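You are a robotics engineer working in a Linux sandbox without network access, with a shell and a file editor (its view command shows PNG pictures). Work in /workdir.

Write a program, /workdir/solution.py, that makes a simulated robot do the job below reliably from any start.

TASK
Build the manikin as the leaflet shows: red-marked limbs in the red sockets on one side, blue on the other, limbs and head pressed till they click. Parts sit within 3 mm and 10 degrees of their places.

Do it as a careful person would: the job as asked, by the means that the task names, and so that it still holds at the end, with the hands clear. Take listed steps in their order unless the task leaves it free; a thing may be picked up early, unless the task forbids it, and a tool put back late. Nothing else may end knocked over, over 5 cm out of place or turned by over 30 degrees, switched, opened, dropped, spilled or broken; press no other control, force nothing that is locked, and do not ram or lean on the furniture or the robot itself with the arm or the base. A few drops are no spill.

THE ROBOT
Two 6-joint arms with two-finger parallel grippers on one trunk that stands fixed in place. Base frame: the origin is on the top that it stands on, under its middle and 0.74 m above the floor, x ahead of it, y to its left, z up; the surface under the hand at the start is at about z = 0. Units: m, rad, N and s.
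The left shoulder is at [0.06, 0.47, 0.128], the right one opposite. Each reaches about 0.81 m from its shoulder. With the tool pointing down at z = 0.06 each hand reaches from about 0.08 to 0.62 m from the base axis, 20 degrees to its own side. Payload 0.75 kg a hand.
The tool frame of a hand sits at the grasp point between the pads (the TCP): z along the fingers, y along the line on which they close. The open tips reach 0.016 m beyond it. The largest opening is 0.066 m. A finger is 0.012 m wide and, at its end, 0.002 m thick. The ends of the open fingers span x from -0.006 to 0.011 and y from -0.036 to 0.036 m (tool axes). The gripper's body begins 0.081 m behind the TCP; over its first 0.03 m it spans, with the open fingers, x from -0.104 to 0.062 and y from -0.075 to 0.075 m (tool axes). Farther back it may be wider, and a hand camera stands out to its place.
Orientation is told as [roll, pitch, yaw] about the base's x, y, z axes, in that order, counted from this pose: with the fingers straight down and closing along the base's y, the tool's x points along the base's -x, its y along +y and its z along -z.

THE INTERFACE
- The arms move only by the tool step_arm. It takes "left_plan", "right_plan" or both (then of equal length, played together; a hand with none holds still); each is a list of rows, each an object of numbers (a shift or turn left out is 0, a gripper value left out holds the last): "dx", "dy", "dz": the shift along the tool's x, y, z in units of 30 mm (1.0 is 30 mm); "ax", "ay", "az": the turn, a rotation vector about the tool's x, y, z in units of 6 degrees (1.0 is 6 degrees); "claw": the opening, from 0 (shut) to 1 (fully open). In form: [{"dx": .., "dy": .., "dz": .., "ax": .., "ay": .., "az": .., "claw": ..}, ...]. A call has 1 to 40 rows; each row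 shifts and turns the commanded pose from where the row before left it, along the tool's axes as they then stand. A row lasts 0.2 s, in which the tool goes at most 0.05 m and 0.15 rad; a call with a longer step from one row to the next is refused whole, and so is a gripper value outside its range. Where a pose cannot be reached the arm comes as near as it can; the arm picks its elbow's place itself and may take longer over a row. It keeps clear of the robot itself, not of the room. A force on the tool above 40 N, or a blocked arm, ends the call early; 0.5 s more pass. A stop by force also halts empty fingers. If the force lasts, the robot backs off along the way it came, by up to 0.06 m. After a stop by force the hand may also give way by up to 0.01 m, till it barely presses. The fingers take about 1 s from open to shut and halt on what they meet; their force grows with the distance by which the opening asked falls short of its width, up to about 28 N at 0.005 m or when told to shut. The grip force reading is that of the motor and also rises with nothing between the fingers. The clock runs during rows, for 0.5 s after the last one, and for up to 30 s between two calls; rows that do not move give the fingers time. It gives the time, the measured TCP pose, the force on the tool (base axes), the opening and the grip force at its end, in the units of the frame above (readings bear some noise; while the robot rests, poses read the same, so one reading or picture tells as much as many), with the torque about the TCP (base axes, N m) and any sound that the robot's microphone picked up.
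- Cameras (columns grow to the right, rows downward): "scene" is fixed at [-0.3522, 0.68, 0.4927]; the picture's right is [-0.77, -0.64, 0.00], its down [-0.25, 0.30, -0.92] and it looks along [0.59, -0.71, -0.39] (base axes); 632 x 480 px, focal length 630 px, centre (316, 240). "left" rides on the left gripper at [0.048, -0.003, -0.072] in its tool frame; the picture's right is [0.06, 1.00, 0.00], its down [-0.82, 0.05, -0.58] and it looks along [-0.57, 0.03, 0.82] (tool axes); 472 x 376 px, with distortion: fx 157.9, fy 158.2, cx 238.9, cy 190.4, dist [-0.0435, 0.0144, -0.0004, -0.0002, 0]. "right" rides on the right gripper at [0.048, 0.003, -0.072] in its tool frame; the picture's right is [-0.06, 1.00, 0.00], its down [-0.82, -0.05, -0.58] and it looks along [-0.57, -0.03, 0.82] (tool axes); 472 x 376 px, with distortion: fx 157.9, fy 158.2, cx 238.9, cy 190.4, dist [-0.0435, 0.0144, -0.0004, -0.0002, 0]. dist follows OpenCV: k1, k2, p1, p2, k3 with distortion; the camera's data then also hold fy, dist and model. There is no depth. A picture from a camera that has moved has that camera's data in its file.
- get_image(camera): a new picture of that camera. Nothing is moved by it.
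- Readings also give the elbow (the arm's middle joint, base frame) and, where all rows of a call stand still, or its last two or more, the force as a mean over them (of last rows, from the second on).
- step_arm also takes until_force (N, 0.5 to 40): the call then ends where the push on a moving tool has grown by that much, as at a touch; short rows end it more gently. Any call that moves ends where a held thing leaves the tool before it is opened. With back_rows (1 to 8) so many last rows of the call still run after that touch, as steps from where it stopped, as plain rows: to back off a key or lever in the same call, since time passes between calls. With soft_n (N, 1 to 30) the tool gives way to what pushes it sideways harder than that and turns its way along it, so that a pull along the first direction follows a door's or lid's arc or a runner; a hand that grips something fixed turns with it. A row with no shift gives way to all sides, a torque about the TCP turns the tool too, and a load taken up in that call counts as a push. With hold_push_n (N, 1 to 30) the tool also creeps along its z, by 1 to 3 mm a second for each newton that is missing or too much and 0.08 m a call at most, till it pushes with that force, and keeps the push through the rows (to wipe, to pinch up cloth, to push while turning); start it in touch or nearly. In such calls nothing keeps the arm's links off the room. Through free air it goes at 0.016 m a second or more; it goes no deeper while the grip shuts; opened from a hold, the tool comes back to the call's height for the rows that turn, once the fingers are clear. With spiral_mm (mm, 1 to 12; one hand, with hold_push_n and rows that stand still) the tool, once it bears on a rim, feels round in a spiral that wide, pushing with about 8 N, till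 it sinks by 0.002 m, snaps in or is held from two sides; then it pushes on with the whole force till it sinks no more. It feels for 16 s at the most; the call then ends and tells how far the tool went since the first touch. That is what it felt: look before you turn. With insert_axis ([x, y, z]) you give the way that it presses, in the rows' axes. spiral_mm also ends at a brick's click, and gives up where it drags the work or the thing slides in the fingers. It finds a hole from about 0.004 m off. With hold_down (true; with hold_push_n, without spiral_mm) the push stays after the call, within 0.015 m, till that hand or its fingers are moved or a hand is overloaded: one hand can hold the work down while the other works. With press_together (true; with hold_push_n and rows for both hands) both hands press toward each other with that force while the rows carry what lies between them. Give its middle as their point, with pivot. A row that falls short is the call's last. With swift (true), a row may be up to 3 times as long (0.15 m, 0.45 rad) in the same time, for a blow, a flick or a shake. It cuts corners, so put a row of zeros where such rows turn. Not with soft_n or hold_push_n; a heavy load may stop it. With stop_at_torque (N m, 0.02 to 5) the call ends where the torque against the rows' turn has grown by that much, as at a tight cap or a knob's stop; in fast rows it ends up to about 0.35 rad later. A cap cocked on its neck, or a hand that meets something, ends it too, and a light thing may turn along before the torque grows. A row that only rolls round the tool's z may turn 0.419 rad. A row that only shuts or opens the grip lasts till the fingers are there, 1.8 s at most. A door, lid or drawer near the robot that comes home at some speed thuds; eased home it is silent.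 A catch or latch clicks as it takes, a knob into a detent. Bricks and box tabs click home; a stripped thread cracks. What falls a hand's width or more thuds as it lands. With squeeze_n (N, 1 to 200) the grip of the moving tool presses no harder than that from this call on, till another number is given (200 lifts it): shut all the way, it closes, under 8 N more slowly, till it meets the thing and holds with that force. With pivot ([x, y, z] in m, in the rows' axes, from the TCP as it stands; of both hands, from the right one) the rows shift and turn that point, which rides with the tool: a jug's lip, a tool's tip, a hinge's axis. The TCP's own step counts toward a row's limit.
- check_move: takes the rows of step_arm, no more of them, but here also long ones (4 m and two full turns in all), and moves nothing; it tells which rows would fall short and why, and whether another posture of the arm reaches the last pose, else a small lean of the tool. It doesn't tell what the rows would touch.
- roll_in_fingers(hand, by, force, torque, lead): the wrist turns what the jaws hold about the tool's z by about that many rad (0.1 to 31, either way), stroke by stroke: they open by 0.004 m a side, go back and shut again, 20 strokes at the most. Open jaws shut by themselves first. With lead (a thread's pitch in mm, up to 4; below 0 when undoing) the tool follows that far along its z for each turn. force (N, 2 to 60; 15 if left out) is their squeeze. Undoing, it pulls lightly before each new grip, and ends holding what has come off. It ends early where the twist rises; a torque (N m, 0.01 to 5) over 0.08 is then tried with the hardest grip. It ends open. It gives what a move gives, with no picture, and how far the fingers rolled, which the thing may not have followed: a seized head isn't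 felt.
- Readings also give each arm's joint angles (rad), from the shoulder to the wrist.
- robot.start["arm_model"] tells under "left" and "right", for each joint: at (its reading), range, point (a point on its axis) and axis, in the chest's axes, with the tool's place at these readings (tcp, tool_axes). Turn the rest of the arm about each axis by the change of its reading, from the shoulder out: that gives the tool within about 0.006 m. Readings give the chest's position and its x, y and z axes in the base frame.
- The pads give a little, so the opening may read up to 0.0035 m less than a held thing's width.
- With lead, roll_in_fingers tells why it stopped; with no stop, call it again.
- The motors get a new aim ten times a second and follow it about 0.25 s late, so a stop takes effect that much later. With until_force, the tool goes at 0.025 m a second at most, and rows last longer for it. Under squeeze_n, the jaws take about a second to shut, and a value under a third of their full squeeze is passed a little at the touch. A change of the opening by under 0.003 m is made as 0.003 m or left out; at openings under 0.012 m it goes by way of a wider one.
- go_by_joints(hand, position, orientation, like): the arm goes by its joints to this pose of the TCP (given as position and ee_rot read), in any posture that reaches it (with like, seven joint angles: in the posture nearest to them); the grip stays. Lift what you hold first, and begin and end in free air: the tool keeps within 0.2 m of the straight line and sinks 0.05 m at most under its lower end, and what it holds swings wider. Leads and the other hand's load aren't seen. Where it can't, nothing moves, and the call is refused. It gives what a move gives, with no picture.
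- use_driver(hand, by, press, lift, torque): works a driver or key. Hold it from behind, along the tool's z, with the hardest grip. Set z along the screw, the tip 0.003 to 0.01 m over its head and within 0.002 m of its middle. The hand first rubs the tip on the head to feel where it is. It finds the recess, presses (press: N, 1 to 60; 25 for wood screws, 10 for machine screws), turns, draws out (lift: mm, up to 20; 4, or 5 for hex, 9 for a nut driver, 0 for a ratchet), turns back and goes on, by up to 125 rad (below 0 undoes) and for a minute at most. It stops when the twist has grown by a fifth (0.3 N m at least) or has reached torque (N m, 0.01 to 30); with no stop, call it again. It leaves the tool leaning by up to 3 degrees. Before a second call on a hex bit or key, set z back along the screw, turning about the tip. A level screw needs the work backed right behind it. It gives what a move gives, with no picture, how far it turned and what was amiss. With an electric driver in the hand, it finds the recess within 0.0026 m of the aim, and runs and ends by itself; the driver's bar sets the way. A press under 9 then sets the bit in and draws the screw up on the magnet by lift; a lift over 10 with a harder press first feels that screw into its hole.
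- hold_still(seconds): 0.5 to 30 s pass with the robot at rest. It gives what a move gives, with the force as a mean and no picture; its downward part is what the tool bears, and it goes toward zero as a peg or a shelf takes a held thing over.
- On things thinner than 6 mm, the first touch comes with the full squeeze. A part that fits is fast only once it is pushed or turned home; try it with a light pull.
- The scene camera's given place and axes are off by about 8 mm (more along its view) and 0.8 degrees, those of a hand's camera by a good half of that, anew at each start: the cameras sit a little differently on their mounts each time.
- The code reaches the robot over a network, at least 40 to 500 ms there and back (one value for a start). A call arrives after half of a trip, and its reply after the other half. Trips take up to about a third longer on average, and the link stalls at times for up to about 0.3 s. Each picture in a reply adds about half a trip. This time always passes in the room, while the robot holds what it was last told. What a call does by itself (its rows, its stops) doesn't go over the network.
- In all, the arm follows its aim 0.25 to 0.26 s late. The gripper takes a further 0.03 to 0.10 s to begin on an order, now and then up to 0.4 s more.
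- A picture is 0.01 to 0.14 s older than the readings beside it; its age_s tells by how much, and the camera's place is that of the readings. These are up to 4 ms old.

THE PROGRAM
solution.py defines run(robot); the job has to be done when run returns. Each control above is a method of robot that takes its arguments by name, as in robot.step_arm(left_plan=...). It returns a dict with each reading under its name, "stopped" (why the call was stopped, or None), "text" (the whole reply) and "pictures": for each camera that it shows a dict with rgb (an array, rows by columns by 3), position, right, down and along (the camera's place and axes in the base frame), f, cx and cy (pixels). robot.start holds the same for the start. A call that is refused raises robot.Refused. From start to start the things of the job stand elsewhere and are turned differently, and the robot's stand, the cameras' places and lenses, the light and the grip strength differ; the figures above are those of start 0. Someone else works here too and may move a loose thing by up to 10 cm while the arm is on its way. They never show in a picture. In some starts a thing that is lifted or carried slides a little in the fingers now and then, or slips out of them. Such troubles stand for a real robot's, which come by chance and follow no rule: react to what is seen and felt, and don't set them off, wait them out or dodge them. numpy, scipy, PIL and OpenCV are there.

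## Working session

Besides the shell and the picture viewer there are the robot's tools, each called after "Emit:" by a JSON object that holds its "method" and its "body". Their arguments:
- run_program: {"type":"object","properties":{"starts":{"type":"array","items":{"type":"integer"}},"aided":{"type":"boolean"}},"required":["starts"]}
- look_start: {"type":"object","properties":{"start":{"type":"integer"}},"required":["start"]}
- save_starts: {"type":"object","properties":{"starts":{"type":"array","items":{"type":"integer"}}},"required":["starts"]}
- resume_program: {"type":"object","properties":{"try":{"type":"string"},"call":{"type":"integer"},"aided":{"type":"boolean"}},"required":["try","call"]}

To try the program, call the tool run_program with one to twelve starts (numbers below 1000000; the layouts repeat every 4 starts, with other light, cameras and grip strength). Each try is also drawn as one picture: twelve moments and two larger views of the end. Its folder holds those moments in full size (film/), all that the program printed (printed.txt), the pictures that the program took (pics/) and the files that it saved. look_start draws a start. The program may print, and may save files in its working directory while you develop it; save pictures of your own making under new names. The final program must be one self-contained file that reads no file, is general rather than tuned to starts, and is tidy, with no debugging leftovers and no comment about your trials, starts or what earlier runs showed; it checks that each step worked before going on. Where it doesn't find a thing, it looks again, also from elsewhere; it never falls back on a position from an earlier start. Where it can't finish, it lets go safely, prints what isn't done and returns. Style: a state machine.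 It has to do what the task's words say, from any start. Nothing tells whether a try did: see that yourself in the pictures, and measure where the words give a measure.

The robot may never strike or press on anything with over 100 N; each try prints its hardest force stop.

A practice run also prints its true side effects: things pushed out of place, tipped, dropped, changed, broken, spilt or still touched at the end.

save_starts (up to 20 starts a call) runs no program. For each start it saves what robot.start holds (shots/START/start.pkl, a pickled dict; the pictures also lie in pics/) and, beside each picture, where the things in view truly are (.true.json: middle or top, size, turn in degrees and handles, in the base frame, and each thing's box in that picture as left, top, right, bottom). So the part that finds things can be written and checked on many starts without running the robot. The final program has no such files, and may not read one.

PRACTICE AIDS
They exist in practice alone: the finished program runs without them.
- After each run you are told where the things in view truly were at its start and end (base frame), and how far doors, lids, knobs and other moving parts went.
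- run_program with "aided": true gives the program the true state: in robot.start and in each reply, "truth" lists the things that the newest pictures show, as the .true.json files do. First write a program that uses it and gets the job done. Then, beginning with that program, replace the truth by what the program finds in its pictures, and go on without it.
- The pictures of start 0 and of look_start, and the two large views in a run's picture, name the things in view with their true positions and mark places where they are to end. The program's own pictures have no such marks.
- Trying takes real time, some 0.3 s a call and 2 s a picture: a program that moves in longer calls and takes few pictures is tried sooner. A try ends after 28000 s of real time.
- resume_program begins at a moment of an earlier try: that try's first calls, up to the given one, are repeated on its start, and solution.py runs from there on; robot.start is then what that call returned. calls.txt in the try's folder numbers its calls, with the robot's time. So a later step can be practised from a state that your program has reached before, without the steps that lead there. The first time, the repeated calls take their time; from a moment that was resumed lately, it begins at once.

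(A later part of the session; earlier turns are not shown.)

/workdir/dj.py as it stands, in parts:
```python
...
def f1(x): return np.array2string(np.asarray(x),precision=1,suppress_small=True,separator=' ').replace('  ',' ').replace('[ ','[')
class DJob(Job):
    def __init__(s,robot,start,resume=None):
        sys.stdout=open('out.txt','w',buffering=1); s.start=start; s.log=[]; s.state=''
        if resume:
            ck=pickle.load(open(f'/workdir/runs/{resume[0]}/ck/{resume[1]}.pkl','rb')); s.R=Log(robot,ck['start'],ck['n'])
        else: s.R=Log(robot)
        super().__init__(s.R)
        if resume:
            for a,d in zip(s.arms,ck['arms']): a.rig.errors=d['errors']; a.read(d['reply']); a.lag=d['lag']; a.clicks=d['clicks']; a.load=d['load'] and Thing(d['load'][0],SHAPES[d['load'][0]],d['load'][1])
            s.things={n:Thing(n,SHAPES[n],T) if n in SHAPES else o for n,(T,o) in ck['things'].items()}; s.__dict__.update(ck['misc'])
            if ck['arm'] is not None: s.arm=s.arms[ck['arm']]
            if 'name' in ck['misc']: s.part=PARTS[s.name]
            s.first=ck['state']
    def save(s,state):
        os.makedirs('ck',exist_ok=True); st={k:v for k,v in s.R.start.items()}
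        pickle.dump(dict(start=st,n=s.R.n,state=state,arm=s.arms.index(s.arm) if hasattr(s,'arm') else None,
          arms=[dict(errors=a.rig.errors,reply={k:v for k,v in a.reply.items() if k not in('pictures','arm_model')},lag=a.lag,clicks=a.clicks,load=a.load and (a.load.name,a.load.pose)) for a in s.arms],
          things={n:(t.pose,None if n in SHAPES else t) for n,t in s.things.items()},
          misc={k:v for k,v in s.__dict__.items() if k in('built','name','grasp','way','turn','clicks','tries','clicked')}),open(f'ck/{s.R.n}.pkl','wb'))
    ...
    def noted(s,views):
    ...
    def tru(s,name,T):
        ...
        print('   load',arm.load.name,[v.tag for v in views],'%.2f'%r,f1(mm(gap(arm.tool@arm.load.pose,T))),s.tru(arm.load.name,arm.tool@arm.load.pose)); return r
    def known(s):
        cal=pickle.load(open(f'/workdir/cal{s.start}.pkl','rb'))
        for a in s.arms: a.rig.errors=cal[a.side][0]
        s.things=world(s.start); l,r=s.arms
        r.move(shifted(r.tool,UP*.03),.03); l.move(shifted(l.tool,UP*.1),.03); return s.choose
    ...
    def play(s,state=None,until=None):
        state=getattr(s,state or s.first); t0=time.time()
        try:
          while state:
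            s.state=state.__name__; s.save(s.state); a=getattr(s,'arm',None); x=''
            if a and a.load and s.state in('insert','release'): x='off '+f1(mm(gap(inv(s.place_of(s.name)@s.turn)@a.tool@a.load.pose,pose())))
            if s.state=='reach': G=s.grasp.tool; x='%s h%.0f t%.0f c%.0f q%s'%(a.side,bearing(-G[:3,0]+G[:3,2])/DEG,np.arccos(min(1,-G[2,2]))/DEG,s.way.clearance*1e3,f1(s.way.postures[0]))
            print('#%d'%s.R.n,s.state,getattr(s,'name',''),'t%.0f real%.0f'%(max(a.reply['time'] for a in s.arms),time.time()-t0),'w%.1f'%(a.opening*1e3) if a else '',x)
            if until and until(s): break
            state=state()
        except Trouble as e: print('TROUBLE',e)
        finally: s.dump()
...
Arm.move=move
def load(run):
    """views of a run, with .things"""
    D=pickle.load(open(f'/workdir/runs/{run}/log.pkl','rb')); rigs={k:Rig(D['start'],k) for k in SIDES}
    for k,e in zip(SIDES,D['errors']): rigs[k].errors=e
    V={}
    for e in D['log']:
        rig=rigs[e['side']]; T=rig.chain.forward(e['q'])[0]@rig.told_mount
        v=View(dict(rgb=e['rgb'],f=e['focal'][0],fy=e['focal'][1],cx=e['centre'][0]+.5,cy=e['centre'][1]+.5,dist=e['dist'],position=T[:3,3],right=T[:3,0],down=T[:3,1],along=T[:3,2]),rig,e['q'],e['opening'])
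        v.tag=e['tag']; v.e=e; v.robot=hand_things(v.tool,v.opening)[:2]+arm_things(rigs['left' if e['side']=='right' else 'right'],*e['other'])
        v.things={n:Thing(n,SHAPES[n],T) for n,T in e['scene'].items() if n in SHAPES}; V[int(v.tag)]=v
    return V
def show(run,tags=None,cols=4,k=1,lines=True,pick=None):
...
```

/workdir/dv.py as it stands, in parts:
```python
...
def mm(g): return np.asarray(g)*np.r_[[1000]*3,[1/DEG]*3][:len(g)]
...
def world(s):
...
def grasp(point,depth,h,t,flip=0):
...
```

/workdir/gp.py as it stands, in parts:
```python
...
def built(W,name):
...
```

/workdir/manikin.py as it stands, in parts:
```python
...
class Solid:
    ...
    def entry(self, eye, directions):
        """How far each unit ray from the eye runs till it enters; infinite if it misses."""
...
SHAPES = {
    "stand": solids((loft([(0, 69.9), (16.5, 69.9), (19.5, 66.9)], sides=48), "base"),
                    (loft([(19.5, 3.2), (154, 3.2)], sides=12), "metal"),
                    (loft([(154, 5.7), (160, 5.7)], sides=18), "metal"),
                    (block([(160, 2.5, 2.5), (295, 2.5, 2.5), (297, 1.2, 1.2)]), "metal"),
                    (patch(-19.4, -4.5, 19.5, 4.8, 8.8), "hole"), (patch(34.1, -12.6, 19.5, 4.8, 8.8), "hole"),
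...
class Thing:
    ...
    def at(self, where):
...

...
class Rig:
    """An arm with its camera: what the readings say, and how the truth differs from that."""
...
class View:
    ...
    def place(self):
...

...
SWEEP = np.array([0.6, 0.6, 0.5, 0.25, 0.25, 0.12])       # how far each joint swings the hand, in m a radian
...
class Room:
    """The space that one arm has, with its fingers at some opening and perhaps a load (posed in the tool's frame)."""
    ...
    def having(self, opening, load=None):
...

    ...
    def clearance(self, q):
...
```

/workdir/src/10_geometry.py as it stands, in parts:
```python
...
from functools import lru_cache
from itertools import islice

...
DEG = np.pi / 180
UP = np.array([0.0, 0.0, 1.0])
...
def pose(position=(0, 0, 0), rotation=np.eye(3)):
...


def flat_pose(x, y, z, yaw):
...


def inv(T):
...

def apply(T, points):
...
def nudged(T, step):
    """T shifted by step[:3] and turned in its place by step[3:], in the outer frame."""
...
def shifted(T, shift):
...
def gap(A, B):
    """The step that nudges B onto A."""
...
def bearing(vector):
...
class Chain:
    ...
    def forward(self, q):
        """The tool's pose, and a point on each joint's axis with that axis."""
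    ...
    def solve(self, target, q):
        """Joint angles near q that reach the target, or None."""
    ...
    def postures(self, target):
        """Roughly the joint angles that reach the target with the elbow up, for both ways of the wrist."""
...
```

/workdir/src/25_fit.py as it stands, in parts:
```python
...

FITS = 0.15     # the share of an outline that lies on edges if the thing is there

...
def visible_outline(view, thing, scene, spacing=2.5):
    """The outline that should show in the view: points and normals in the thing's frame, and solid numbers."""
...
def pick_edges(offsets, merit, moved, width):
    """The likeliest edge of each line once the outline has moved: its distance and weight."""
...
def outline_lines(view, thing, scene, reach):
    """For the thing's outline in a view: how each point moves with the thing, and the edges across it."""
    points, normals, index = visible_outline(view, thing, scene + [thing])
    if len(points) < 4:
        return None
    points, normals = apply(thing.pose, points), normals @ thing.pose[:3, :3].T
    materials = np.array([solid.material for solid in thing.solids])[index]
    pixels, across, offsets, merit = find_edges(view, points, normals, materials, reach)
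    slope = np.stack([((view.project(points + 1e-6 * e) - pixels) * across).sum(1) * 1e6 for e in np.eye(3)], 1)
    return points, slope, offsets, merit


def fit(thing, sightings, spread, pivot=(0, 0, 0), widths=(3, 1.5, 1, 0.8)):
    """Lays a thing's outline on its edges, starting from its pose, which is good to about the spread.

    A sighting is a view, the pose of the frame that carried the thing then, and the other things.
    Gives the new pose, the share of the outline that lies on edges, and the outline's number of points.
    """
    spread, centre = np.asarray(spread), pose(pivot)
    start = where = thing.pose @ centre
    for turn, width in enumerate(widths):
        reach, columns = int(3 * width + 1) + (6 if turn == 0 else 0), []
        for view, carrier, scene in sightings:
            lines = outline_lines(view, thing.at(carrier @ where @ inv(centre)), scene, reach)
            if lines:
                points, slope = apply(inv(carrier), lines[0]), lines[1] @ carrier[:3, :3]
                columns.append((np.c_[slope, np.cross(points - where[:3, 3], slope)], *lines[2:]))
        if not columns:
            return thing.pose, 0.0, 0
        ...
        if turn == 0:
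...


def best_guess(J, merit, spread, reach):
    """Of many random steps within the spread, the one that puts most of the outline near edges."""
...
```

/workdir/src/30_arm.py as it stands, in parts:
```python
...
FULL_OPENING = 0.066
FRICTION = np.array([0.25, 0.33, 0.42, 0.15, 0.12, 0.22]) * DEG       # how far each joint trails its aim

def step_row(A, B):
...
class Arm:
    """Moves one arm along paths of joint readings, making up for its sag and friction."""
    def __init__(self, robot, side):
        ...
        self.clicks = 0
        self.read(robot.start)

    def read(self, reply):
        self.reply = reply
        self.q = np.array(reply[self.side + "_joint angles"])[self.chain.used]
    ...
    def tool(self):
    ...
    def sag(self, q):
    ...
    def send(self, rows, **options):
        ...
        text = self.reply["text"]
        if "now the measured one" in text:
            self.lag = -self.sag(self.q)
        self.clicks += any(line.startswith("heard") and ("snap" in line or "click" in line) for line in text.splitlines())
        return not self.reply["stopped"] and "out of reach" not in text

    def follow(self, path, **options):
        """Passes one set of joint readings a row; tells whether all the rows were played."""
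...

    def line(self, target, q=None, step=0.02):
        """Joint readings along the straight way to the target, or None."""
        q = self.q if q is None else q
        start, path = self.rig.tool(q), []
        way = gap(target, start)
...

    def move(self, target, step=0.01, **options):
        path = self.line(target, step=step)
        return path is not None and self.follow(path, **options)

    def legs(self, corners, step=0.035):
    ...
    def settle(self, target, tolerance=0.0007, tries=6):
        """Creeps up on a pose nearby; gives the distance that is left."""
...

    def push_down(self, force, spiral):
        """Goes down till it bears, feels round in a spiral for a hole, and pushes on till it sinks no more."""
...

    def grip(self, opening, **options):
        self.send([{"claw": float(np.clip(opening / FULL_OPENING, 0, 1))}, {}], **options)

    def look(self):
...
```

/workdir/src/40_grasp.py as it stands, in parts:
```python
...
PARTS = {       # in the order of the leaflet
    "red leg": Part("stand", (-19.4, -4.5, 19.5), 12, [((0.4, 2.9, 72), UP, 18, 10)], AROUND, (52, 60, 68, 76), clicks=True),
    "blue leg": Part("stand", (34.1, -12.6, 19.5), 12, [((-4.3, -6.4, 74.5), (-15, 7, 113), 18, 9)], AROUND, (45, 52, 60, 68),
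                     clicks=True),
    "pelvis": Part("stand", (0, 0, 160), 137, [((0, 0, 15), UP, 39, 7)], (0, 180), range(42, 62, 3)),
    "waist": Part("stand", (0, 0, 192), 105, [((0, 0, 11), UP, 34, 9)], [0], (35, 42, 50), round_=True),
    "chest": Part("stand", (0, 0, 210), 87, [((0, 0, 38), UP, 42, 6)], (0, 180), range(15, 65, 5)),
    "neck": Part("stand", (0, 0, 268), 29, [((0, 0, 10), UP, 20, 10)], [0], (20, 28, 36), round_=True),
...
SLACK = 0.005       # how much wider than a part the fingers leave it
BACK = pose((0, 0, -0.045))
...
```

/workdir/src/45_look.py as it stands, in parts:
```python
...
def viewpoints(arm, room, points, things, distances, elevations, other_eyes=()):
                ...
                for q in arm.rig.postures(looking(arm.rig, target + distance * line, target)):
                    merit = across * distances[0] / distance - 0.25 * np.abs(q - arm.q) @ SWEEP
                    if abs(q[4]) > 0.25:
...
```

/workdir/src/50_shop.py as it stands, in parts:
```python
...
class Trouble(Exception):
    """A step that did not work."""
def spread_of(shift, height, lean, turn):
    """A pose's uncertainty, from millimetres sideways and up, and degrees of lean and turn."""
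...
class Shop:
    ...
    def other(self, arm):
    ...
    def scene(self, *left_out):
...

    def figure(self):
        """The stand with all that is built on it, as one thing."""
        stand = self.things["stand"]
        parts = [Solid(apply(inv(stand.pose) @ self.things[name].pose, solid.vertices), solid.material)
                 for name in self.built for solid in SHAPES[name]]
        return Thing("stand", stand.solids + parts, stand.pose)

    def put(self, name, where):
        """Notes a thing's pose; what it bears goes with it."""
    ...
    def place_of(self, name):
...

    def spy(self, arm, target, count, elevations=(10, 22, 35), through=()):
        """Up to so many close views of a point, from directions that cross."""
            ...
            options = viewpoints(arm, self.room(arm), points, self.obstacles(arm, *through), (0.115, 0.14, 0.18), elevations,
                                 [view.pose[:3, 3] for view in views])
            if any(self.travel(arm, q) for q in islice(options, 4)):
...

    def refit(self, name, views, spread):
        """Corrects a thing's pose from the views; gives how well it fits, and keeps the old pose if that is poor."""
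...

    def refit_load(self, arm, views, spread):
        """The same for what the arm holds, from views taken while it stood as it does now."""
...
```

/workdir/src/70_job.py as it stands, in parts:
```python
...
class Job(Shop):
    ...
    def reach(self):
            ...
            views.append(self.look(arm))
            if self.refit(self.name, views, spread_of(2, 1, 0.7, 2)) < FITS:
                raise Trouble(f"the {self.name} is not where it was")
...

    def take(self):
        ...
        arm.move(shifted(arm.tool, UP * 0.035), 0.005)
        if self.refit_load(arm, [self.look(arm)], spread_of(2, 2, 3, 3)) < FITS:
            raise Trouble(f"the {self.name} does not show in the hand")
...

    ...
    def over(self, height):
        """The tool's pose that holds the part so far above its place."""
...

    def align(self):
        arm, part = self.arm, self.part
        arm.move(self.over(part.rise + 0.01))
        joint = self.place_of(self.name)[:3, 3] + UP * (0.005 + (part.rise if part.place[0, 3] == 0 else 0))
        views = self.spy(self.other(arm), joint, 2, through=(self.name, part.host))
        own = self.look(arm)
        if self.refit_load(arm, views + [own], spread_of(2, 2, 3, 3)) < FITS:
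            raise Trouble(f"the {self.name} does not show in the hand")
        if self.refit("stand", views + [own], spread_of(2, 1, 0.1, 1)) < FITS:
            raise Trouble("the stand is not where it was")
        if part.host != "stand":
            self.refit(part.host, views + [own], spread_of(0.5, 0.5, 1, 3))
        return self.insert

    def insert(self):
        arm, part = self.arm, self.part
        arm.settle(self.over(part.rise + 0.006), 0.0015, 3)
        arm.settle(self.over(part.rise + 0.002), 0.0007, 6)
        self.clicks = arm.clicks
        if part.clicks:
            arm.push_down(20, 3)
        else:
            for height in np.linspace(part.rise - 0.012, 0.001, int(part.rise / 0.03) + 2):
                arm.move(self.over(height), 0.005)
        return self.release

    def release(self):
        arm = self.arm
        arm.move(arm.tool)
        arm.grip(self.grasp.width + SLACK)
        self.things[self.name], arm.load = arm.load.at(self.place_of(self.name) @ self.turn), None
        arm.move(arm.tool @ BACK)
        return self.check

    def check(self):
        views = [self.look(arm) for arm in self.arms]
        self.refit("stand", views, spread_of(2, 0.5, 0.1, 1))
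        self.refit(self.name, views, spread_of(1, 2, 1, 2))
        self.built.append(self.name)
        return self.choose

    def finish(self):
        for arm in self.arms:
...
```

```bash
cd /workdir && cut -c1-260 runs/012_start2/out.txt; python3 -c "
import dj; dj.show('012_start2',cols=4,pick=lambda e:e['state'] in('align','check'))"
```

```text
#0 known  t0 real0  
    move #1 r [-0.2 0. -0.1 0.  0.2 0.1] F [-7.8 0.1 -7. ] w66.1 
    move #2 l [0.8 -0. -0.6 -0.  0.1 0. ] F [-8.9 -0.6 -5.9] w66.1 
#2 choose  t4 real2  
#2 reach red leg t4 real3 w66.1 left h-50 t52 c6 q[0.5 0.2 1.9 0.7 1.6 -2.3]
    move #6 l [-2.  0.2 0.2 0.1 0.4 -0.1] F [-3.9 2.7 1.1] w36.0 
   fit red leg ['7'] 0.57 [-1.3 0.7 1.1 0.1 -0.1 0.3] vs truth [-0.1 -0.1 0.5] yaw 1 tilt 0.4/0
    move #8 l [1.7 -0.4 -1.5 -0. -0.  0. ] F [8.1 -4.7 -2.1] w36.0 
   fit red leg ['7', '9'] 0.56 [0.8 0.5 0.4 0.4 -0.9 0.1] vs truth [-0.3 -0.1 0.9] yaw 1 tilt 0.6/0
    settle 1 [-0.7 -0.8 -0.2 -0.2 0.1 0. ]
#10 take red leg t21 real14 w36.0 
    move #12 l [-0.1 0.6 -0.4 0.2 -0. -0.5] F [0.9 -0.1 -5.3] w16.2 
   load red leg ['13'] 0.50 [1.3 0.4 0.3 0.1 -0.3 0.3] vs truth [-0.4 0.9 0.7] yaw 1 tilt 1.1/0
#13 carry red leg t26 real18 w16.2 
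#14 align red leg t29 real21 w16.2 
    move #15 l [2.3 -0.3 1. -0.  0.1 0.2] F [-3.2 5.6 1.2] w16.2 
   load red leg ['18', '21', '22'] 0.34 [-0.6 -0.6 -0.7 -0.7 0.7 -0.3] vs truth [2.2 1.3 1.1] yaw 1 tilt 1.1/1
   fit stand ['18', '21', '22'] 0.24 [-0.4 1.2 -0.6 -0.  0.2 -0.1] vs truth [0.  1.3 -1.1] yaw -0 tilt 0.2/0
#22 insert red leg t44 real39 w16.2 off [1.9 2.1 22.9 -0.5 -0.8 0. ]
    settle 3 [-1.3 0.8 -1.3 0.3 -0. -0.2]
    settle 6 [-0.1 0.5 -1.9 0.2 -0. -0.3]
      #32 t73 l {'hold_push_n': 20, 'spiral_mm': 3} F [-5.1, 5.8, 8.5] w 0.0159 the left tool went since the first touch: [-0.0005, 0.0011, -0.0013]
#32 release red leg t73 real73 w15.9 off [2.4 -1.6 1.7 0. -2. -1. ]
    move #33 l [0. -0.1 0.6 -0.1 -0. -0.1] F [-4.7 5.4 9.2] w15.9 
    move #35 l [0.3  2.6 -13.5  1.  0.9  1.3] F [0.3 -1.7 -4.7] w22.9 
#35 check red leg t78 real77 w22.9 
   fit stand ['36', '37'] 0.24 [-0.3 -0.6 0.2 0.  0.1 -0.6] vs truth [0.1 0.6 -0.9] yaw -1 tilt 0.3/0
   fit red leg ['36', '37'] 0.39 [0.4 -0.7 2.5 0.5 0.1 0.9] vs truth [0.1 -0.5 -1.3] yaw 1 tilt 0.5/0
#37 choose red leg t78 real79 w22.9 
#37 reach blue leg t78 real81 w66.1 right h72 t60 c10 q[1.6 0.4 1.7 -0.8 1.8 2.2]
    move #41 r [-0.6 1.4 -0.  0.3 0. -0.2] F [0. -3.2 1.7] w36.0 
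   fit blue leg ['42'] 0.47 [-0.7 1.8 -0.4 0.1 0. -0.4] vs truth [0.2 1. -1.4] yaw -0 tilt 2.7/3
    move #43 r [-0.7 -1.2 -3.4 -1.1 0.1 0.3] F [-0.8 9.3 -2.7] w36.0 
   fit blue leg ['42', '44'] 0.47 [-0.4 0.2 0.3 -0.1 0.1 -0.2] vs truth [-0.1 1.2 -1.1] yaw -1 tilt 2.8/3
    settle 2 [0.8 0.2 1.2 0.3 -0.2 -0.3]
#46 take blue leg t102 real95 w36.0 
    move #48 r [0.3 1.3 -1.4 0.  0.1 0. ] F [-0.2 -0.9 -6.5] w17.1 
   load blue leg ['49'] 0.44 [3.1 3. -0.7 3. -2.9 -1.9] vs truth [-1.2 2.3 -1.4] yaw -0 tilt 1.8/2
#49 carry blue leg t106 real100 w17.1 
#50 align blue leg t109 real102 w17.1 
    move #51 r [-0.  0.2 -1.2 -0.3 -0.3 0.1] F [0.8 -13.9  0.9] w17.1 
   load blue leg ['55', '58', '59'] 0.44 [0.3 0.1 -0.5 0.1 -0.1 1. ] vs truth [0.8 0.4 -0.8] yaw 0 tilt 0.2/0
   fit stand ['55', '58', '59'] 0.23 [0.9 0.7 0. -0.1 0.1 0.1] vs truth [1.2 1.6 -0.9] yaw -1 tilt 0.4/0
#59 insert blue leg t128 real122 w17.1 off [0.9 -0.3 20.4 0.5 0.  1. ]
    settle 2 [0.2 0.5 0.6 0.2 0. -0.5]
    settle 6 [-1. -0.1 -0.3 -0.1 0.  0.1]
      #68 t143 r {'hold_push_n': 20, 'spiral_mm': 3} F [0.0, -2.5, -1.0] w 0.0171 the right tool went since the first touch: [-0.001, 0.0, -0.0018] heard: snap stopped in row 3 (right hand): it sank and bears again, or is held from two sides*
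#68 release blue leg t143 real137 w17.1 off [-1.5 0.7 -1.4 1.6 1.1 -0. ]
    move #69 r [0.9 -0.3 0. -0.  0. -0.1] F [0.  4.6 -3.8] w17.1 
    move #71 r [0.8 0.8 10.7 1.3 -0.  0. ] F [2.1 -15.3 -1.3] w23.2 
#71 check blue leg t148 real140 w23.2 
   fit stand ['72', '73'] 0.23 [-1.  0.8 -0.3 0.  0.1 -0.4] vs truth [0.5 2.4 -1.2] yaw -1 tilt 0.5/0
   fit blue leg ['72', '73'] 0.47 [0.7 0.2 -0.  0.6 -0.2 -0.7] vs truth [0.5 1.6 -1.1] yaw -0 tilt 0.5/0
#73 choose blue leg t148 real142 w23.2 
#73 reach pelvis t148 real142 w23.2 right h180 t54 c5 q[1.6 0.1 2.5 0.6 -0.4 -0.4]
    move #78 r [-1.1 -1. -2.1 -0.4 -0. -0. ] F [-2. -1.5 3.2] w57.1 
   fit pelvis ['79'] 0.52 [-0.9 1.1 -0.8 -0.1 -0.  0. ] vs truth [-0.9 1.1 -0.7] yaw 0 tilt 0.1/0
    move #80 r [0.4 2.6 1.3 0.7 0.2 0.1] F [-2. -4.8 4.4] w57.1 
   fit pelvis ['79', '81'] 0.50 [0.2 0.3 -0.4 -0.2 0.3 -0.8] vs truth [-0.6 1.5 -1.1] yaw -1 tilt 0.3/0
    settle 2 [-0.5 0.8 0.4 0.2 -0.2 -0. ]
#83 take pelvis t177 real160 w57.1 
    move #85 r [-1.4 -0.8 -2. -0.4 0.5 0.2] F [0.2 -0.7 -7.2] w37.4 
   load pelvis ['86'] 0.53 [-0.6 -0. -1.3 -0.6 1.6 -0.3] vs truth [0.2 1.2 -1.7] yaw -1 tilt 2.2/0
#86 carry pelvis t181 real164 w37.4 
#88 align pelvis t193 real173 w37.4 
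    move #89 r [-0.3 1.7 -1.6 -0.1 0.6 0.1] F [2.6 6.3 3.7] w37.4 
   load pelvis ['92', '95', '96'] 0.33 [0.9 -0.8 0.7 1. -2. -2. ] vs truth [2.7 1.1 -0.6] yaw -3 tilt 1.2/1
   fit stand ['92', '95', '96'] 0.37 [-0.4 -2.2 0.4 0. -0. -0. ] vs truth [-0.  0.2 -0.9] yaw -1 tilt 0.4/0
#96 insert pelvis t205 real186 w37.4 off [-3.  -0.6 145.7  1.3  1.  -1.9]
    settle 2 [1.3 -1.  1.1 -0.2 -0.1 -0.3]
    settle 2 [-0. -0.1 -0.4 0. -0.  0.1]
    move #101 r [1.6 0.5 2.3 0.1 0.1 -0.4] F [2.6 1.4 4.7] w37.4 
    move #102 r [0.3 0.  0.4 0.3 -0.4 -0.3] F [2.3 2.4 4.7] w37.4 
    move #103 r [0.5 -0.4 1.7 0.2 -0.2 -0. ] F [1.4 2. 3.2] w37.4 
    move #104 r [-0.3 -0.5 0.5 -0.1 -0.2 0.1] F [0.4 2.5 3.8] w37.4 
    move #105 r [1.  0.8 0. -0.1 0.2 0. ] F [0.6 1.2 5.1] w37.4 
    move #106 r [0.8 0.6 1.5 0.3 -0.3 -0.1] F [1.9 3.7 4.5] w37.4 
#106 release pelvis t226 real207 w37.4 off [-0.8 0.8 2.5 0.3 0.3 -0.1]
    move #107 r [-0.3 -0.3 -0.7 -0.  0.1 -0. ] F [1.9 4. 3.8] w37.4 
    move #109 r [-3.2 1.5 -2.9 -0.3 0.2 0.8] F [3.8 7.5 -0.3] w43.5 
#109 check pelvis t231 real211 w43.5 
   fit stand ['110', '111'] 0.31 [-0.5 1.  1.  0.1 -0. -1.9] vs truth [-0.5 -0.1 0.1] yaw -4 tilt 0.4/0
   fit pelvis ['110', '111'] 0.31 [-0.8 0.8 0.9 -0.2 -0.2 -0.7] vs truth [-0.7 0.1 -1.4] yaw 4 tilt 0.4/0
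#111 choose pelvis t231 real212 w43.5 
#111 reach waist t231 real213 w66.1 left h-60 t50 c2 q[1.  0.5 1.8 0.9 1.3 -2.2]
    move #115 l [-2. -0.1 -0.1 0.2 -0.  0. ] F [-4.4 6.6 1.9] w51.9 
   fit waist ['116'] 0.55 [-1.2 0.1 -0.  0.1 -0.2 0.1] vs truth [-1.2 0.1 0. ] yaw 0 tilt 0.2/0
    move #117 l [1.2 0.1 0.7 -0.2 0.3 -0.1] F [1.5 -0.2 3.1] w51.9 
   fit waist ['116', '118'] 0.53 [-0.6 -0.  0.  0.  0.1 -0. ] vs truth [-1.8 0.1 0.1] yaw 0 tilt 0.2/0
    settle 1 [0.5 -0.8 -0.4 -0.2 -0.  0.1]
#119 take waist t248 real225 w51.9 
    move #121 l [0.4 0.6 -3.1 0.5 0.1 -0.3] F [0.8 0.4 -6.1] w32.2 
   load waist ['122'] 0.48 [0.6 -0.9 -0.2 -0.1 -3.4 0. ] vs truth [-1.9 -0.5 -0.7] yaw 1 tilt 3.4/1
#122 carry waist t253 real229 w32.2 
#124 align waist t265 real240 w32.2 
    move #125 l [0.4 -0.6 0.1 0.1 0.2 0.1] F [0.8 0. 2.8] w32.2 
   load waist ['129', '132', '133'] 0.31 [-0. -0.1 -0.5 -1.4 0.3 -0.2] vs truth [2.3 -0.6 0.3] yaw 1 tilt 1.5/4
   fit stand ['129', '132', '133'] 0.28 [0.2 1.  0.5 -0.  0. -0.5] vs truth [-0.3 0.9 0.6] yaw -4 tilt 0.4/0
#133 insert waist t281 real255 w32.2 off [0.5 -1.6 114.1 -1.2 -0.4  0.4]
    settle 1 [0.2 -0.4 -2.4 -0.2 0.1 0.1]
    settle 6 [1.9 1.1 -1.3 0.2 -0.2 0.1]
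    move #141 l [0.9 -1.2 0.1 -0.2 0.1 0.2] F [5.2 -6.8 4. ] w32.2 
    move #142 l [0.1 -1.3 1.2 -0.2 0.  0.1] F [7. -10.1  4.8] w32.2 
    move #143 l [-0.7 -0.3 0.5 -0.5 -0.4 -0.1] F [3.1 -7.5 4.1] w32.2 
    move #144 l [-1.  0.7 5.1 -0.3 -0.2 0. ] F [1.5 -1.9 3.1] w32.2 
    move #145 l [-0.4 0.3 -0.5 -0. -0.1 0.1] F [0.6 -1.8 3.8] w32.2 
#145 release waist t301 real278 w32.2 off [-0.5 -0.  0.5 0. -0.1 0.1]
    move #146 l [-0.1 -0.1 0.2 -0.1 0.1 0. ] F [0.1 -2.1 5.5] w32.2 
    move #148 l [1.1 0.1 -7.7 1.5 0.7 -0.4] F [6.1 -7.6 0.3] w39.1 
#148 check waist t307 real282 w39.1 
   fit stand ['149', '150'] 0.29 [0.9 0.7 -0.2 0. -0.1 1.4] vs truth [0.5 1.6 0.5] yaw -3 tilt 0.4/0
   fit waist ['149', '150'] 0.38 [0.7 -0.2 -0.4 0.  0.  0. ] vs truth [0.7 0.6 -0.3] yaw -7 tilt 0.4/2
#150 choose waist t307 real284 w39.1 
TROUBLE no grasp for the chest
```

View /workdir/v/m.png

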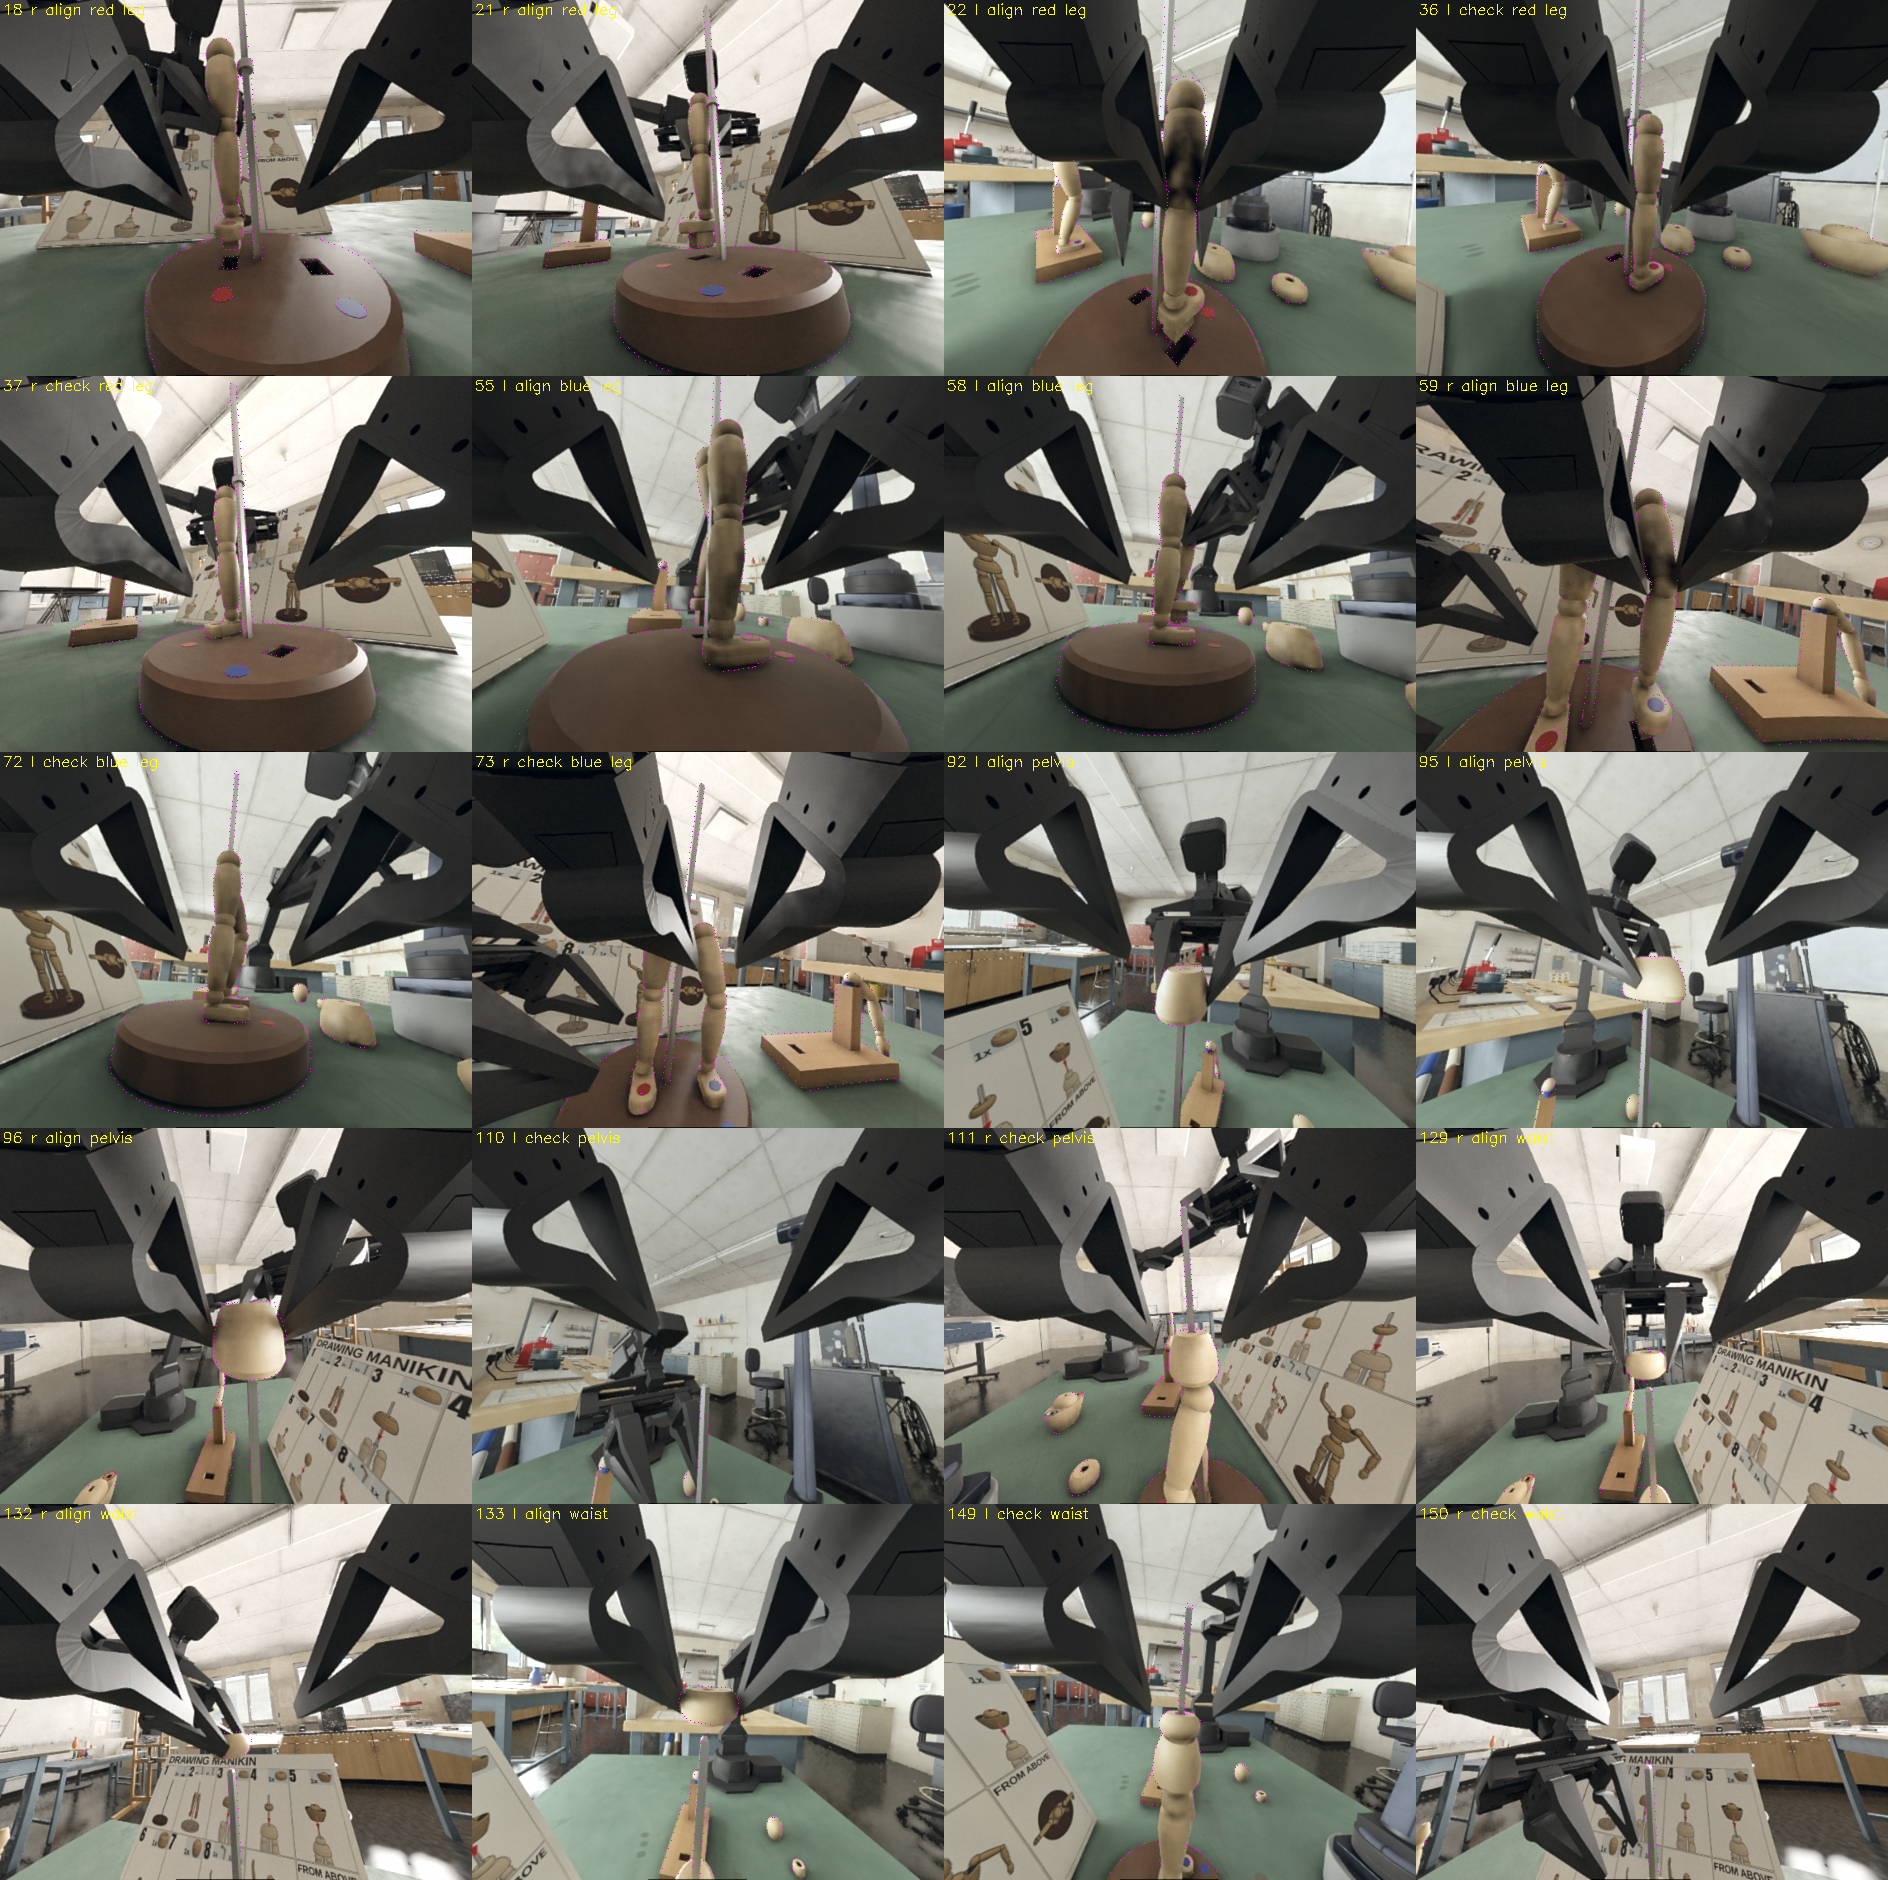

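```bash
cd /workdir
python3 - <<'E'
s=open('src/25_fit.py').read()
a=s.index('def fit(thing'); b=s.index('def best_guess')
new='''def fit(guesses, views, scene, widths=(3, 1.5, 1, 0.8)):
    """Lays the outlines of things on their edges, while each view may give a little.

    A guess is a thing, the spread of its pose, and the point (in its frame) about which it may turn.
    Gives for each its new pose, the share of its outline that lies on edges, and that outline's number of points.
    """
    things, views = [guess[0].at(guess[0].pose) for guess in guesses], [copy(view) for view in views]
    spread = np.concatenate([guess[1] for guess in guesses] + [VIEW_SPREAD] * len(views))
    drift = np.zeros(len(spread))
    for turn, width in enumerate(widths):
        reach, columns = int(3 * width + 1) + (6 if turn == 0 else 0), []
        pivots = [apply(thing.pose, guess[2]) for thing, guess in zip(things, guesses)]
        for (i, thing), (k, view) in product(enumerate(things), enumerate(views, len(things))):
            lines = outline_lines(view, thing, scene + things, reach)
            if lines:
                points, slope = lines[:2]
                J = np.zeros((len(points), len(spread)))
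                J[:, 6 * i:6 * i + 6] = np.c_[slope, np.cross(points - pivots[i], slope)]
                J[:, 6 * k:6 * k + 6] = -np.c_[slope, np.cross(points - view.pose[:3, 3], slope)]
                columns.append((J, *lines[2:], np.full(len(J), i)))
        if not columns:
            return [Fit(guess[0].pose, 0.0, 0) for guess in guesses]
        J, offsets, merit, owner = (np.concatenate(column) for column in zip(*columns))
        step = np.zeros(len(spread))
        if turn == 0:
            for i in set(owner):
                own = slice(6 * i, 6 * i + 6)
                step[own] = best_guess(J[owner == i, own], merit[owner == i], spread[own], reach)
            width = width / 1.5
        for _ in range(5):
            distance, weight = pick_edges(offsets, merit, J @ step, width)
            step = step + np.linalg.solve((J.T * weight) @ J + np.diag(spread ** -2.0),
                                          J.T @ (weight * distance) - (drift + step) / spread ** 2)
        drift += step
        for body, pivot, change in zip(things + views, pivots + [view.pose[:3, 3] for view in views], step.reshape(-1, 6)):
            body.pose = nudged(pose(pivot), change) @ pose(-pivot) @ body.pose
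    votes = pick_edges(offsets, merit, J @ step, 1.0)[1]
    return [Fit(thing.pose, votes[owner == i].sum() / (np.sum(owner == i) + 5), np.sum(owner == i)) for i, thing in enumerate(things)]


'''
s=s[:a]+new+s[b:]
s=s.replace("visible_outline(view, thing, scene + [thing])","visible_outline(view, thing, scene)")
s=s.replace("FITS = 0.15 ","""VIEW_SPREAD = np.r_[[0.0007] * 3, [0.12 * DEG] * 3]       # how well a camera's pose is known
Fit = namedtuple("Fit", "pose score count")
FITS = 0.15 """)
open('src/25_fit.py','w').write(s)
s=open('src/10_geometry.py').read()
s=s.replace("from itertools import islice","from itertools import islice, product"); open('src/10_geometry.py','w').write(s)

s=open('src/30_arm.py').read()
s=s.replace("""        if "now the measured one" in text:
            self.lag = -self.sag(self.q)
""","")
s=s.replace("""FRICTION = np""","""STIFFNESS = np.array([43, 265, 227, 10.4, 37, 10.4])        # of each joint, in N m a radian
FRICTION = np""")
a=s.index('    def follow('); b=s.index('    def line(')
s=s[:a]+'''    def follow(self, path, touching=False):
        """Passes one set of joint readings a row; tells whether all the rows were played.

        In free air the next move starts from where the arm has got to; in touch, from where it was sent.
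        """
        for first in range(0, len(path), 38):
            before = self.goal
            aims = [before + self.sag(before) + self.lag]
            for q in path[first:first + 38]:
                self.lag = np.clip(self.lag + q - before, -FRICTION, FRICTION)
                aims.append(q + self.sag(q) + self.lag)
                before = q
            poses = [self.chain.forward(q)[0] for q in aims]
            done = self.send([step_row(a, b) for a, b in zip(poses, poses[1:])] + [{}])
            self.goal = before if done and touching else self.q
            if not done:
                return False
        return True

'''+s[b:]
s=s.replace("""        self.read(robot.start)

""","""        self.read(robot.start)
        self.goal = self.q          # where the arm would stand if nothing held it

""")
s=s.replace("""        q = self.q if q is None else q
        start, path = self.rig.tool(q), []""","""        q = self.goal
        start, path = self.rig.tool(q), []""").replace("def line(self, target, q=None, step=0.02):","def line(self, target, step):")
s=s.replace("""    def move(self, target, step=0.01, **options):
        path = self.line(target, step=step)
        return path is not None and self.follow(path, **options)
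""","""    def move(self, target, step=0.01, touching=False):
        path = self.line(target, step)
        return path is not None and self.follow(path, touching)
""")
a=s.index('    def push_down('); b=s.index('    def grip(')
s=s[:a]+'''    def lean(self, q, point, force):
        """Aims so far beyond these joint readings that the hand presses straight down on a point with that force."""
        _, points, axes = self.chain.forward(q + self.rig.errors[:6])
        goal = q + np.cross(axes, point - points) @ (-force * UP) / STIFFNESS
        return self.follow(np.linspace(self.goal, goal, int(np.abs(goal - self.goal).max() / 0.04) + 3)[1:], True)

'''+s[b:]
open('src/30_arm.py','w').write(s)

s=open('src/45_look.py').read()
s=s.replace("- 0.25 * np.abs(q - arm.q) @ SWEEP","- 0.1 * np.abs(q - arm.q) @ SWEEP").replace("merit = across * distances[0] / distance","merit = across * np.sqrt(distances[0] / distance)")
open('src/45_look.py','w').write(s)

s=open('src/50_shop.py').read()
a=s.index('    def refit(')
s=s[:a]+'''    def refit(self, views, spreads):
        """Corrects the poses of the named things, which may be in a hand; gives the names of those that don't fit."""
        guesses, hands = [], {arm.load.name: arm for arm in self.arms if arm.load}
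        for name, spread in spreads.items():
            if name in hands:
                arm = hands[name]
                guesses.append((arm.load.at(arm.tool @ arm.load.pose), spread, inv(arm.load.pose)[:3, 3]))
            elif name == "stand":
                self.put(name, flat_pose(*self.things[name].pose[:2, 3], 0, bearing(self.things[name].pose[:3, 0])))
                guesses.append((self.figure(spreads), spread, np.zeros(3)))
            else:
                guesses.append((self.things[name], spread, np.zeros(3)))
        self.fits = dict(zip(spreads, fit(guesses, views, self.scene(*spreads, *(self.built if "stand" in spreads else [])))))
        for name, found in sorted(self.fits.items(), key=lambda entry: entry[0] != "stand"):
            if found.score > FITS and name in hands:
                hands[name].load.pose = inv(hands[name].tool) @ found.pose
            elif found.score > FITS:
                self.put(name, found.pose)
        return [name for name, found in self.fits.items() if found.score <= FITS]
'''
s=s.replace('''    def figure(self):
        """The stand with all that is built on it, as one thing."""''','''    def figure(self, left_out=()):
        """The stand with what is built on it, as one thing."""''').replace("for name in self.built for solid in SHAPES[name]]","for name in self.built if name not in left_out for solid in SHAPES[name]]")
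s=s.replace("def spy(self, arm, target, count, elevations=(10, 22, 35), through=()):","def spy(self, arm, target, count, elevations=(10, 22, 35), through=(), eyes=()):")
s=s.replace("[view.pose[:3, 3] for view in views])","[view.pose[:3, 3] for view in views] or eyes)")
open('src/50_shop.py','w').write(s)

s=open('src/70_job.py').read()
s=s.replace("if self.refit(self.name, views, spread_of(2, 1, 0.7, 2)) < FITS:","if self.refit(views, {self.name: spread_of(2, 1, 0.7, 2)}):")
s=s.replace("if self.refit_load(arm, [self.look(arm)], spread_of(2, 2, 3, 3)) < FITS:","if self.refit([self.look(arm)], {self.name: spread_of(2, 2, 3, 3)}):")
a=s.index('    def align('); b=s.index('    def finish(')
s=s[:a]+'''    def align(self):
        arm, part = self.arm, self.part
        arm.move(self.over(part.rise + 0.01))
        joint = self.place_of(self.name)[:3, 3] + UP * (0.005 + (part.rise if part.place[0, 3] == 0 else 0))
        views = [self.look(arm)]
        views += self.spy(self.other(arm), joint, 2, through=(self.name, part.host), eyes=[views[0].pose[:3, 3]])
        spreads = {self.name: spread_of(2, 2, 3, 3), "stand": spread_of(2, 0.7, 0.01, 1 if joint[2] < 0.1 else 0.2)}
        spreads.setdefault(part.host, spread_of(1.5, 1, 1, 3))
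        if self.refit(views, spreads):
            raise Trouble(f"the {self.name} or its place does not show")
        return self.insert

    def height(self):
        return (self.arm.tool @ self.arm.load.pose)[2, 3] - self.place_of(self.name)[2, 3]

    def insert(self):
        arm, part = self.arm, self.part
        arm.settle(self.over(part.rise + 0.006), 0.0015, 2)
        arm.settle(self.over(part.rise + 0.002), 0.0007, 6)
        self.clicks = arm.clicks
        height = part.rise + 0.002
        while height > 0:
            height = max(0.0, height - (0.004 if height > part.rise - 0.014 else 0.025))
            arm.move(self.over(height), 0.004, touching=True)
            if self.height() - height > 0.006 or arm.force[2] > 18:
                break
        if self.height() > 0.005:
            arm.move(self.over(part.rise + 0.01), 0.005, touching=True)
            return self.align
        return self.press if part.clicks else self.release

    def press(self):
        arm = self.arm
        q, point = arm.q, self.place_of(self.name)[:3, 3]
        for force in range(8, 36, 3):
            if arm.clicks > self.clicks or self.height() < -0.005 or not arm.lean(q, point, force):
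                break
        return self.release

    def release(self):
        arm = self.arm
        arm.lean(arm.q, arm.tool[:3, 3], 0)
        arm.grip(self.grasp.width + SLACK)
        self.things[self.name], arm.load = arm.load.at(self.place_of(self.name) @ self.turn), None
        arm.move(arm.tool @ BACK)
        return self.check

    def check(self):
        views = [self.look(arm) for arm in self.arms]
        self.refit(views, {self.name: spread_of(1.5, 2, 1, 2), "stand": spread_of(2, 0.7, 0.01, 0.2)})
        self.built.append(self.name)
        return self.choose

'''+s[b:]
open('src/70_job.py','w').write(s)
s=open('src/40_grasp.py').read()
s=s.replace("range(15, 65, 5)),","range(15, 65, 2)),")
open('src/40_grasp.py','w').write(s)

s=open('dj.py').read()
a=s.index('    def refit(s'); b=s.index('    def known')
s=s[:a]+'''    def refit(s,views,spreads,*a,**k):
        T={t.name:t.pose for t in s.scene()}; r=super().refit(views,spreads,*a,**k); s.noted(views); N={t.name:t.pose for t in s.scene()}
        for n,f in s.fits.items(): print('   fit',n,','.join(v.tag for v in views),'%.2f/%d'%f[1:],f1(mm(gap(f.pose,T[n]))),s.tru(n,f.pose))
        return r
'''+s[b:]
s=s.replace("a.lag=d['lag'];","a.lag=d['lag']; a.goal=d.get('goal',a.q);").replace("lag=a.lag,","lag=a.lag,goal=a.goal,")
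s=s.replace("def load(run):","""_lean=Arm.lean
def lean(a,q,p,f):
    r=_lean(a,q,p,f); print('    lean #%d'%a.robot.n,f,f1(mm(gap(a.tool,a.rig.tool(q)))),'F',f1(a.force),'M',a.reply[a.side+'_moment'],'w%.1f'%(a.opening*1e3)); return r
Arm.lean=lean
def load(run):""")
s=s.replace("s.state in('insert','release')","s.state in('insert','press','release')")
open('dj.py','w').write(s)
E
python3 build.py; export OMP_NUM_THREADS=1; cat > /tmp/a.py <<'E'
import sys; sys.path.insert(0,'/workdir')
from gp import *
st=pickle.load(open('shots/2/start.pkl','rb')); W=built(world(2),'chest'); rig=Rig(st,'left'); rig.errors=pickle.load(open('cal2.pkl','rb'))['left'][0]
print(rig.limits.T, rig.errors[:6])
for t in range(15,50,3):
    G=grasp((0,0,38),6,0,t)
    print(t,[rig.chain.postures(T)[0] for T in (W['chest'].pose@G@BACK,shifted(W['stand'].pose@PARTS['chest'].place@G,UP*.102))])
E
python3 /tmp/a.py
```

```text
[[-2.9943 -1.7551  0.55   -2.9943 -1.7726 -2.9943]
 [ 2.9943  1.1617  3.0467  2.9943  2.1391  2.9943]] [-0.004   0.0075 -0.0067 -0.0003  0.0189 -0.0364]Traceback (most recent call last):
  File "/tmp/a.py", line 7, in <module>
    print(t,[rig.chain.postures(T)[0] for T in (W['chest'].pose@G@BACK,shifted(W['stand'].pose@PARTS['chest'].place@G,UP*.102))])
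             ~~~~~~~~~~~~~~~~~~~~~^^^
IndexError: list index out of range
```

```bash
cd /workdir && export OMP_NUM_THREADS=1; cat > /tmp/a.py <<'E'
import sys; sys.path.insert(0,'/workdir')
from gp import *
st=pickle.load(open('shots/2/start.pkl','rb')); W=built(world(2),'chest'); rig=Rig(st,'left'); rig.errors=pickle.load(open('cal2.pkl','rb'))['left'][0]
room=Room(rig,[t for n,t in W.items() if n!='chest'])
for t in range(15,50,4):
    G=grasp((0,0,38),6,0,t)
    print(t,[(q,round(room.having(.06).clearance(q)*1000)) for T in (W['chest'].pose@G@BACK,shifted(W['stand'].pose@PARTS['chest'].place@G,UP*.102)) for q in rig.chain.postures(T)[:1]])
print(rig.chain.upright[1], rig.chain.upright[0][:3,3])
E
python3 /tmp/a.py
```

```text
15 [(array([ 1.7095, -0.3035,  2.4013,  0.0259,  0.7827, -0.0867]), 40)]
19 [(array([ 1.7038, -0.3533,  2.4621,  0.0385,  0.7024, -0.1016]), 40)]
23 [(array([ 1.6973, -0.4009,  2.523 ,  0.0557,  0.6201, -0.1217]), 40)]
27 [(array([ 1.6899, -0.4459,  2.5838,  0.0804,  0.5355, -0.1497]), 40), (array([ 1.1243,  0.5046,  0.4508,  0.2523,  1.7743, -0.4656]), 40)]
31 [(array([ 1.6813, -0.4873,  2.6445,  0.1177,  0.4482, -0.1911]), 40), (array([ 1.1084,  0.3898,  0.6748,  0.2884,  1.6107, -0.5041]), 40)]
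35 [(array([ 1.6713, -0.5243,  2.7051,  0.1789,  0.358 , -0.2571]), 40), (array([ 1.0925,  0.3125,  0.8264,  0.3314,  1.4838, -0.5412]), 40)]
39 [(array([ 1.6598, -0.5552,  2.7653,  0.2926,  0.2652, -0.3768]), 34), (array([ 1.0765,  0.2507,  0.9502,  0.3803,  1.3717, -0.5823]), 40)]
43 [(array([ 1.6464, -0.5782,  2.825 ,  0.5525,  0.1743, -0.6439]), 40), (array([ 1.0607,  0.1986,  1.0579,  0.4358,  1.2692, -0.6293]), 40)]
47 [(array([ 1.6308, -0.59  ,  2.8839,  1.278 ,  0.114 , -1.3785]), 23), (array([ 1.0452,  0.1539,  1.1544,  0.4989,  1.1742, -0.6839]), 34)]
[[0.06   0.47   0.08  ]
 [0.06   0.47   0.128 ]
 [0.1195 0.47   0.4281]
 [0.1196 0.47   0.6281]
 [0.1196 0.47   0.7281]
 [0.1196 0.47   0.8329]] [0.1195 0.47   0.9279]
```

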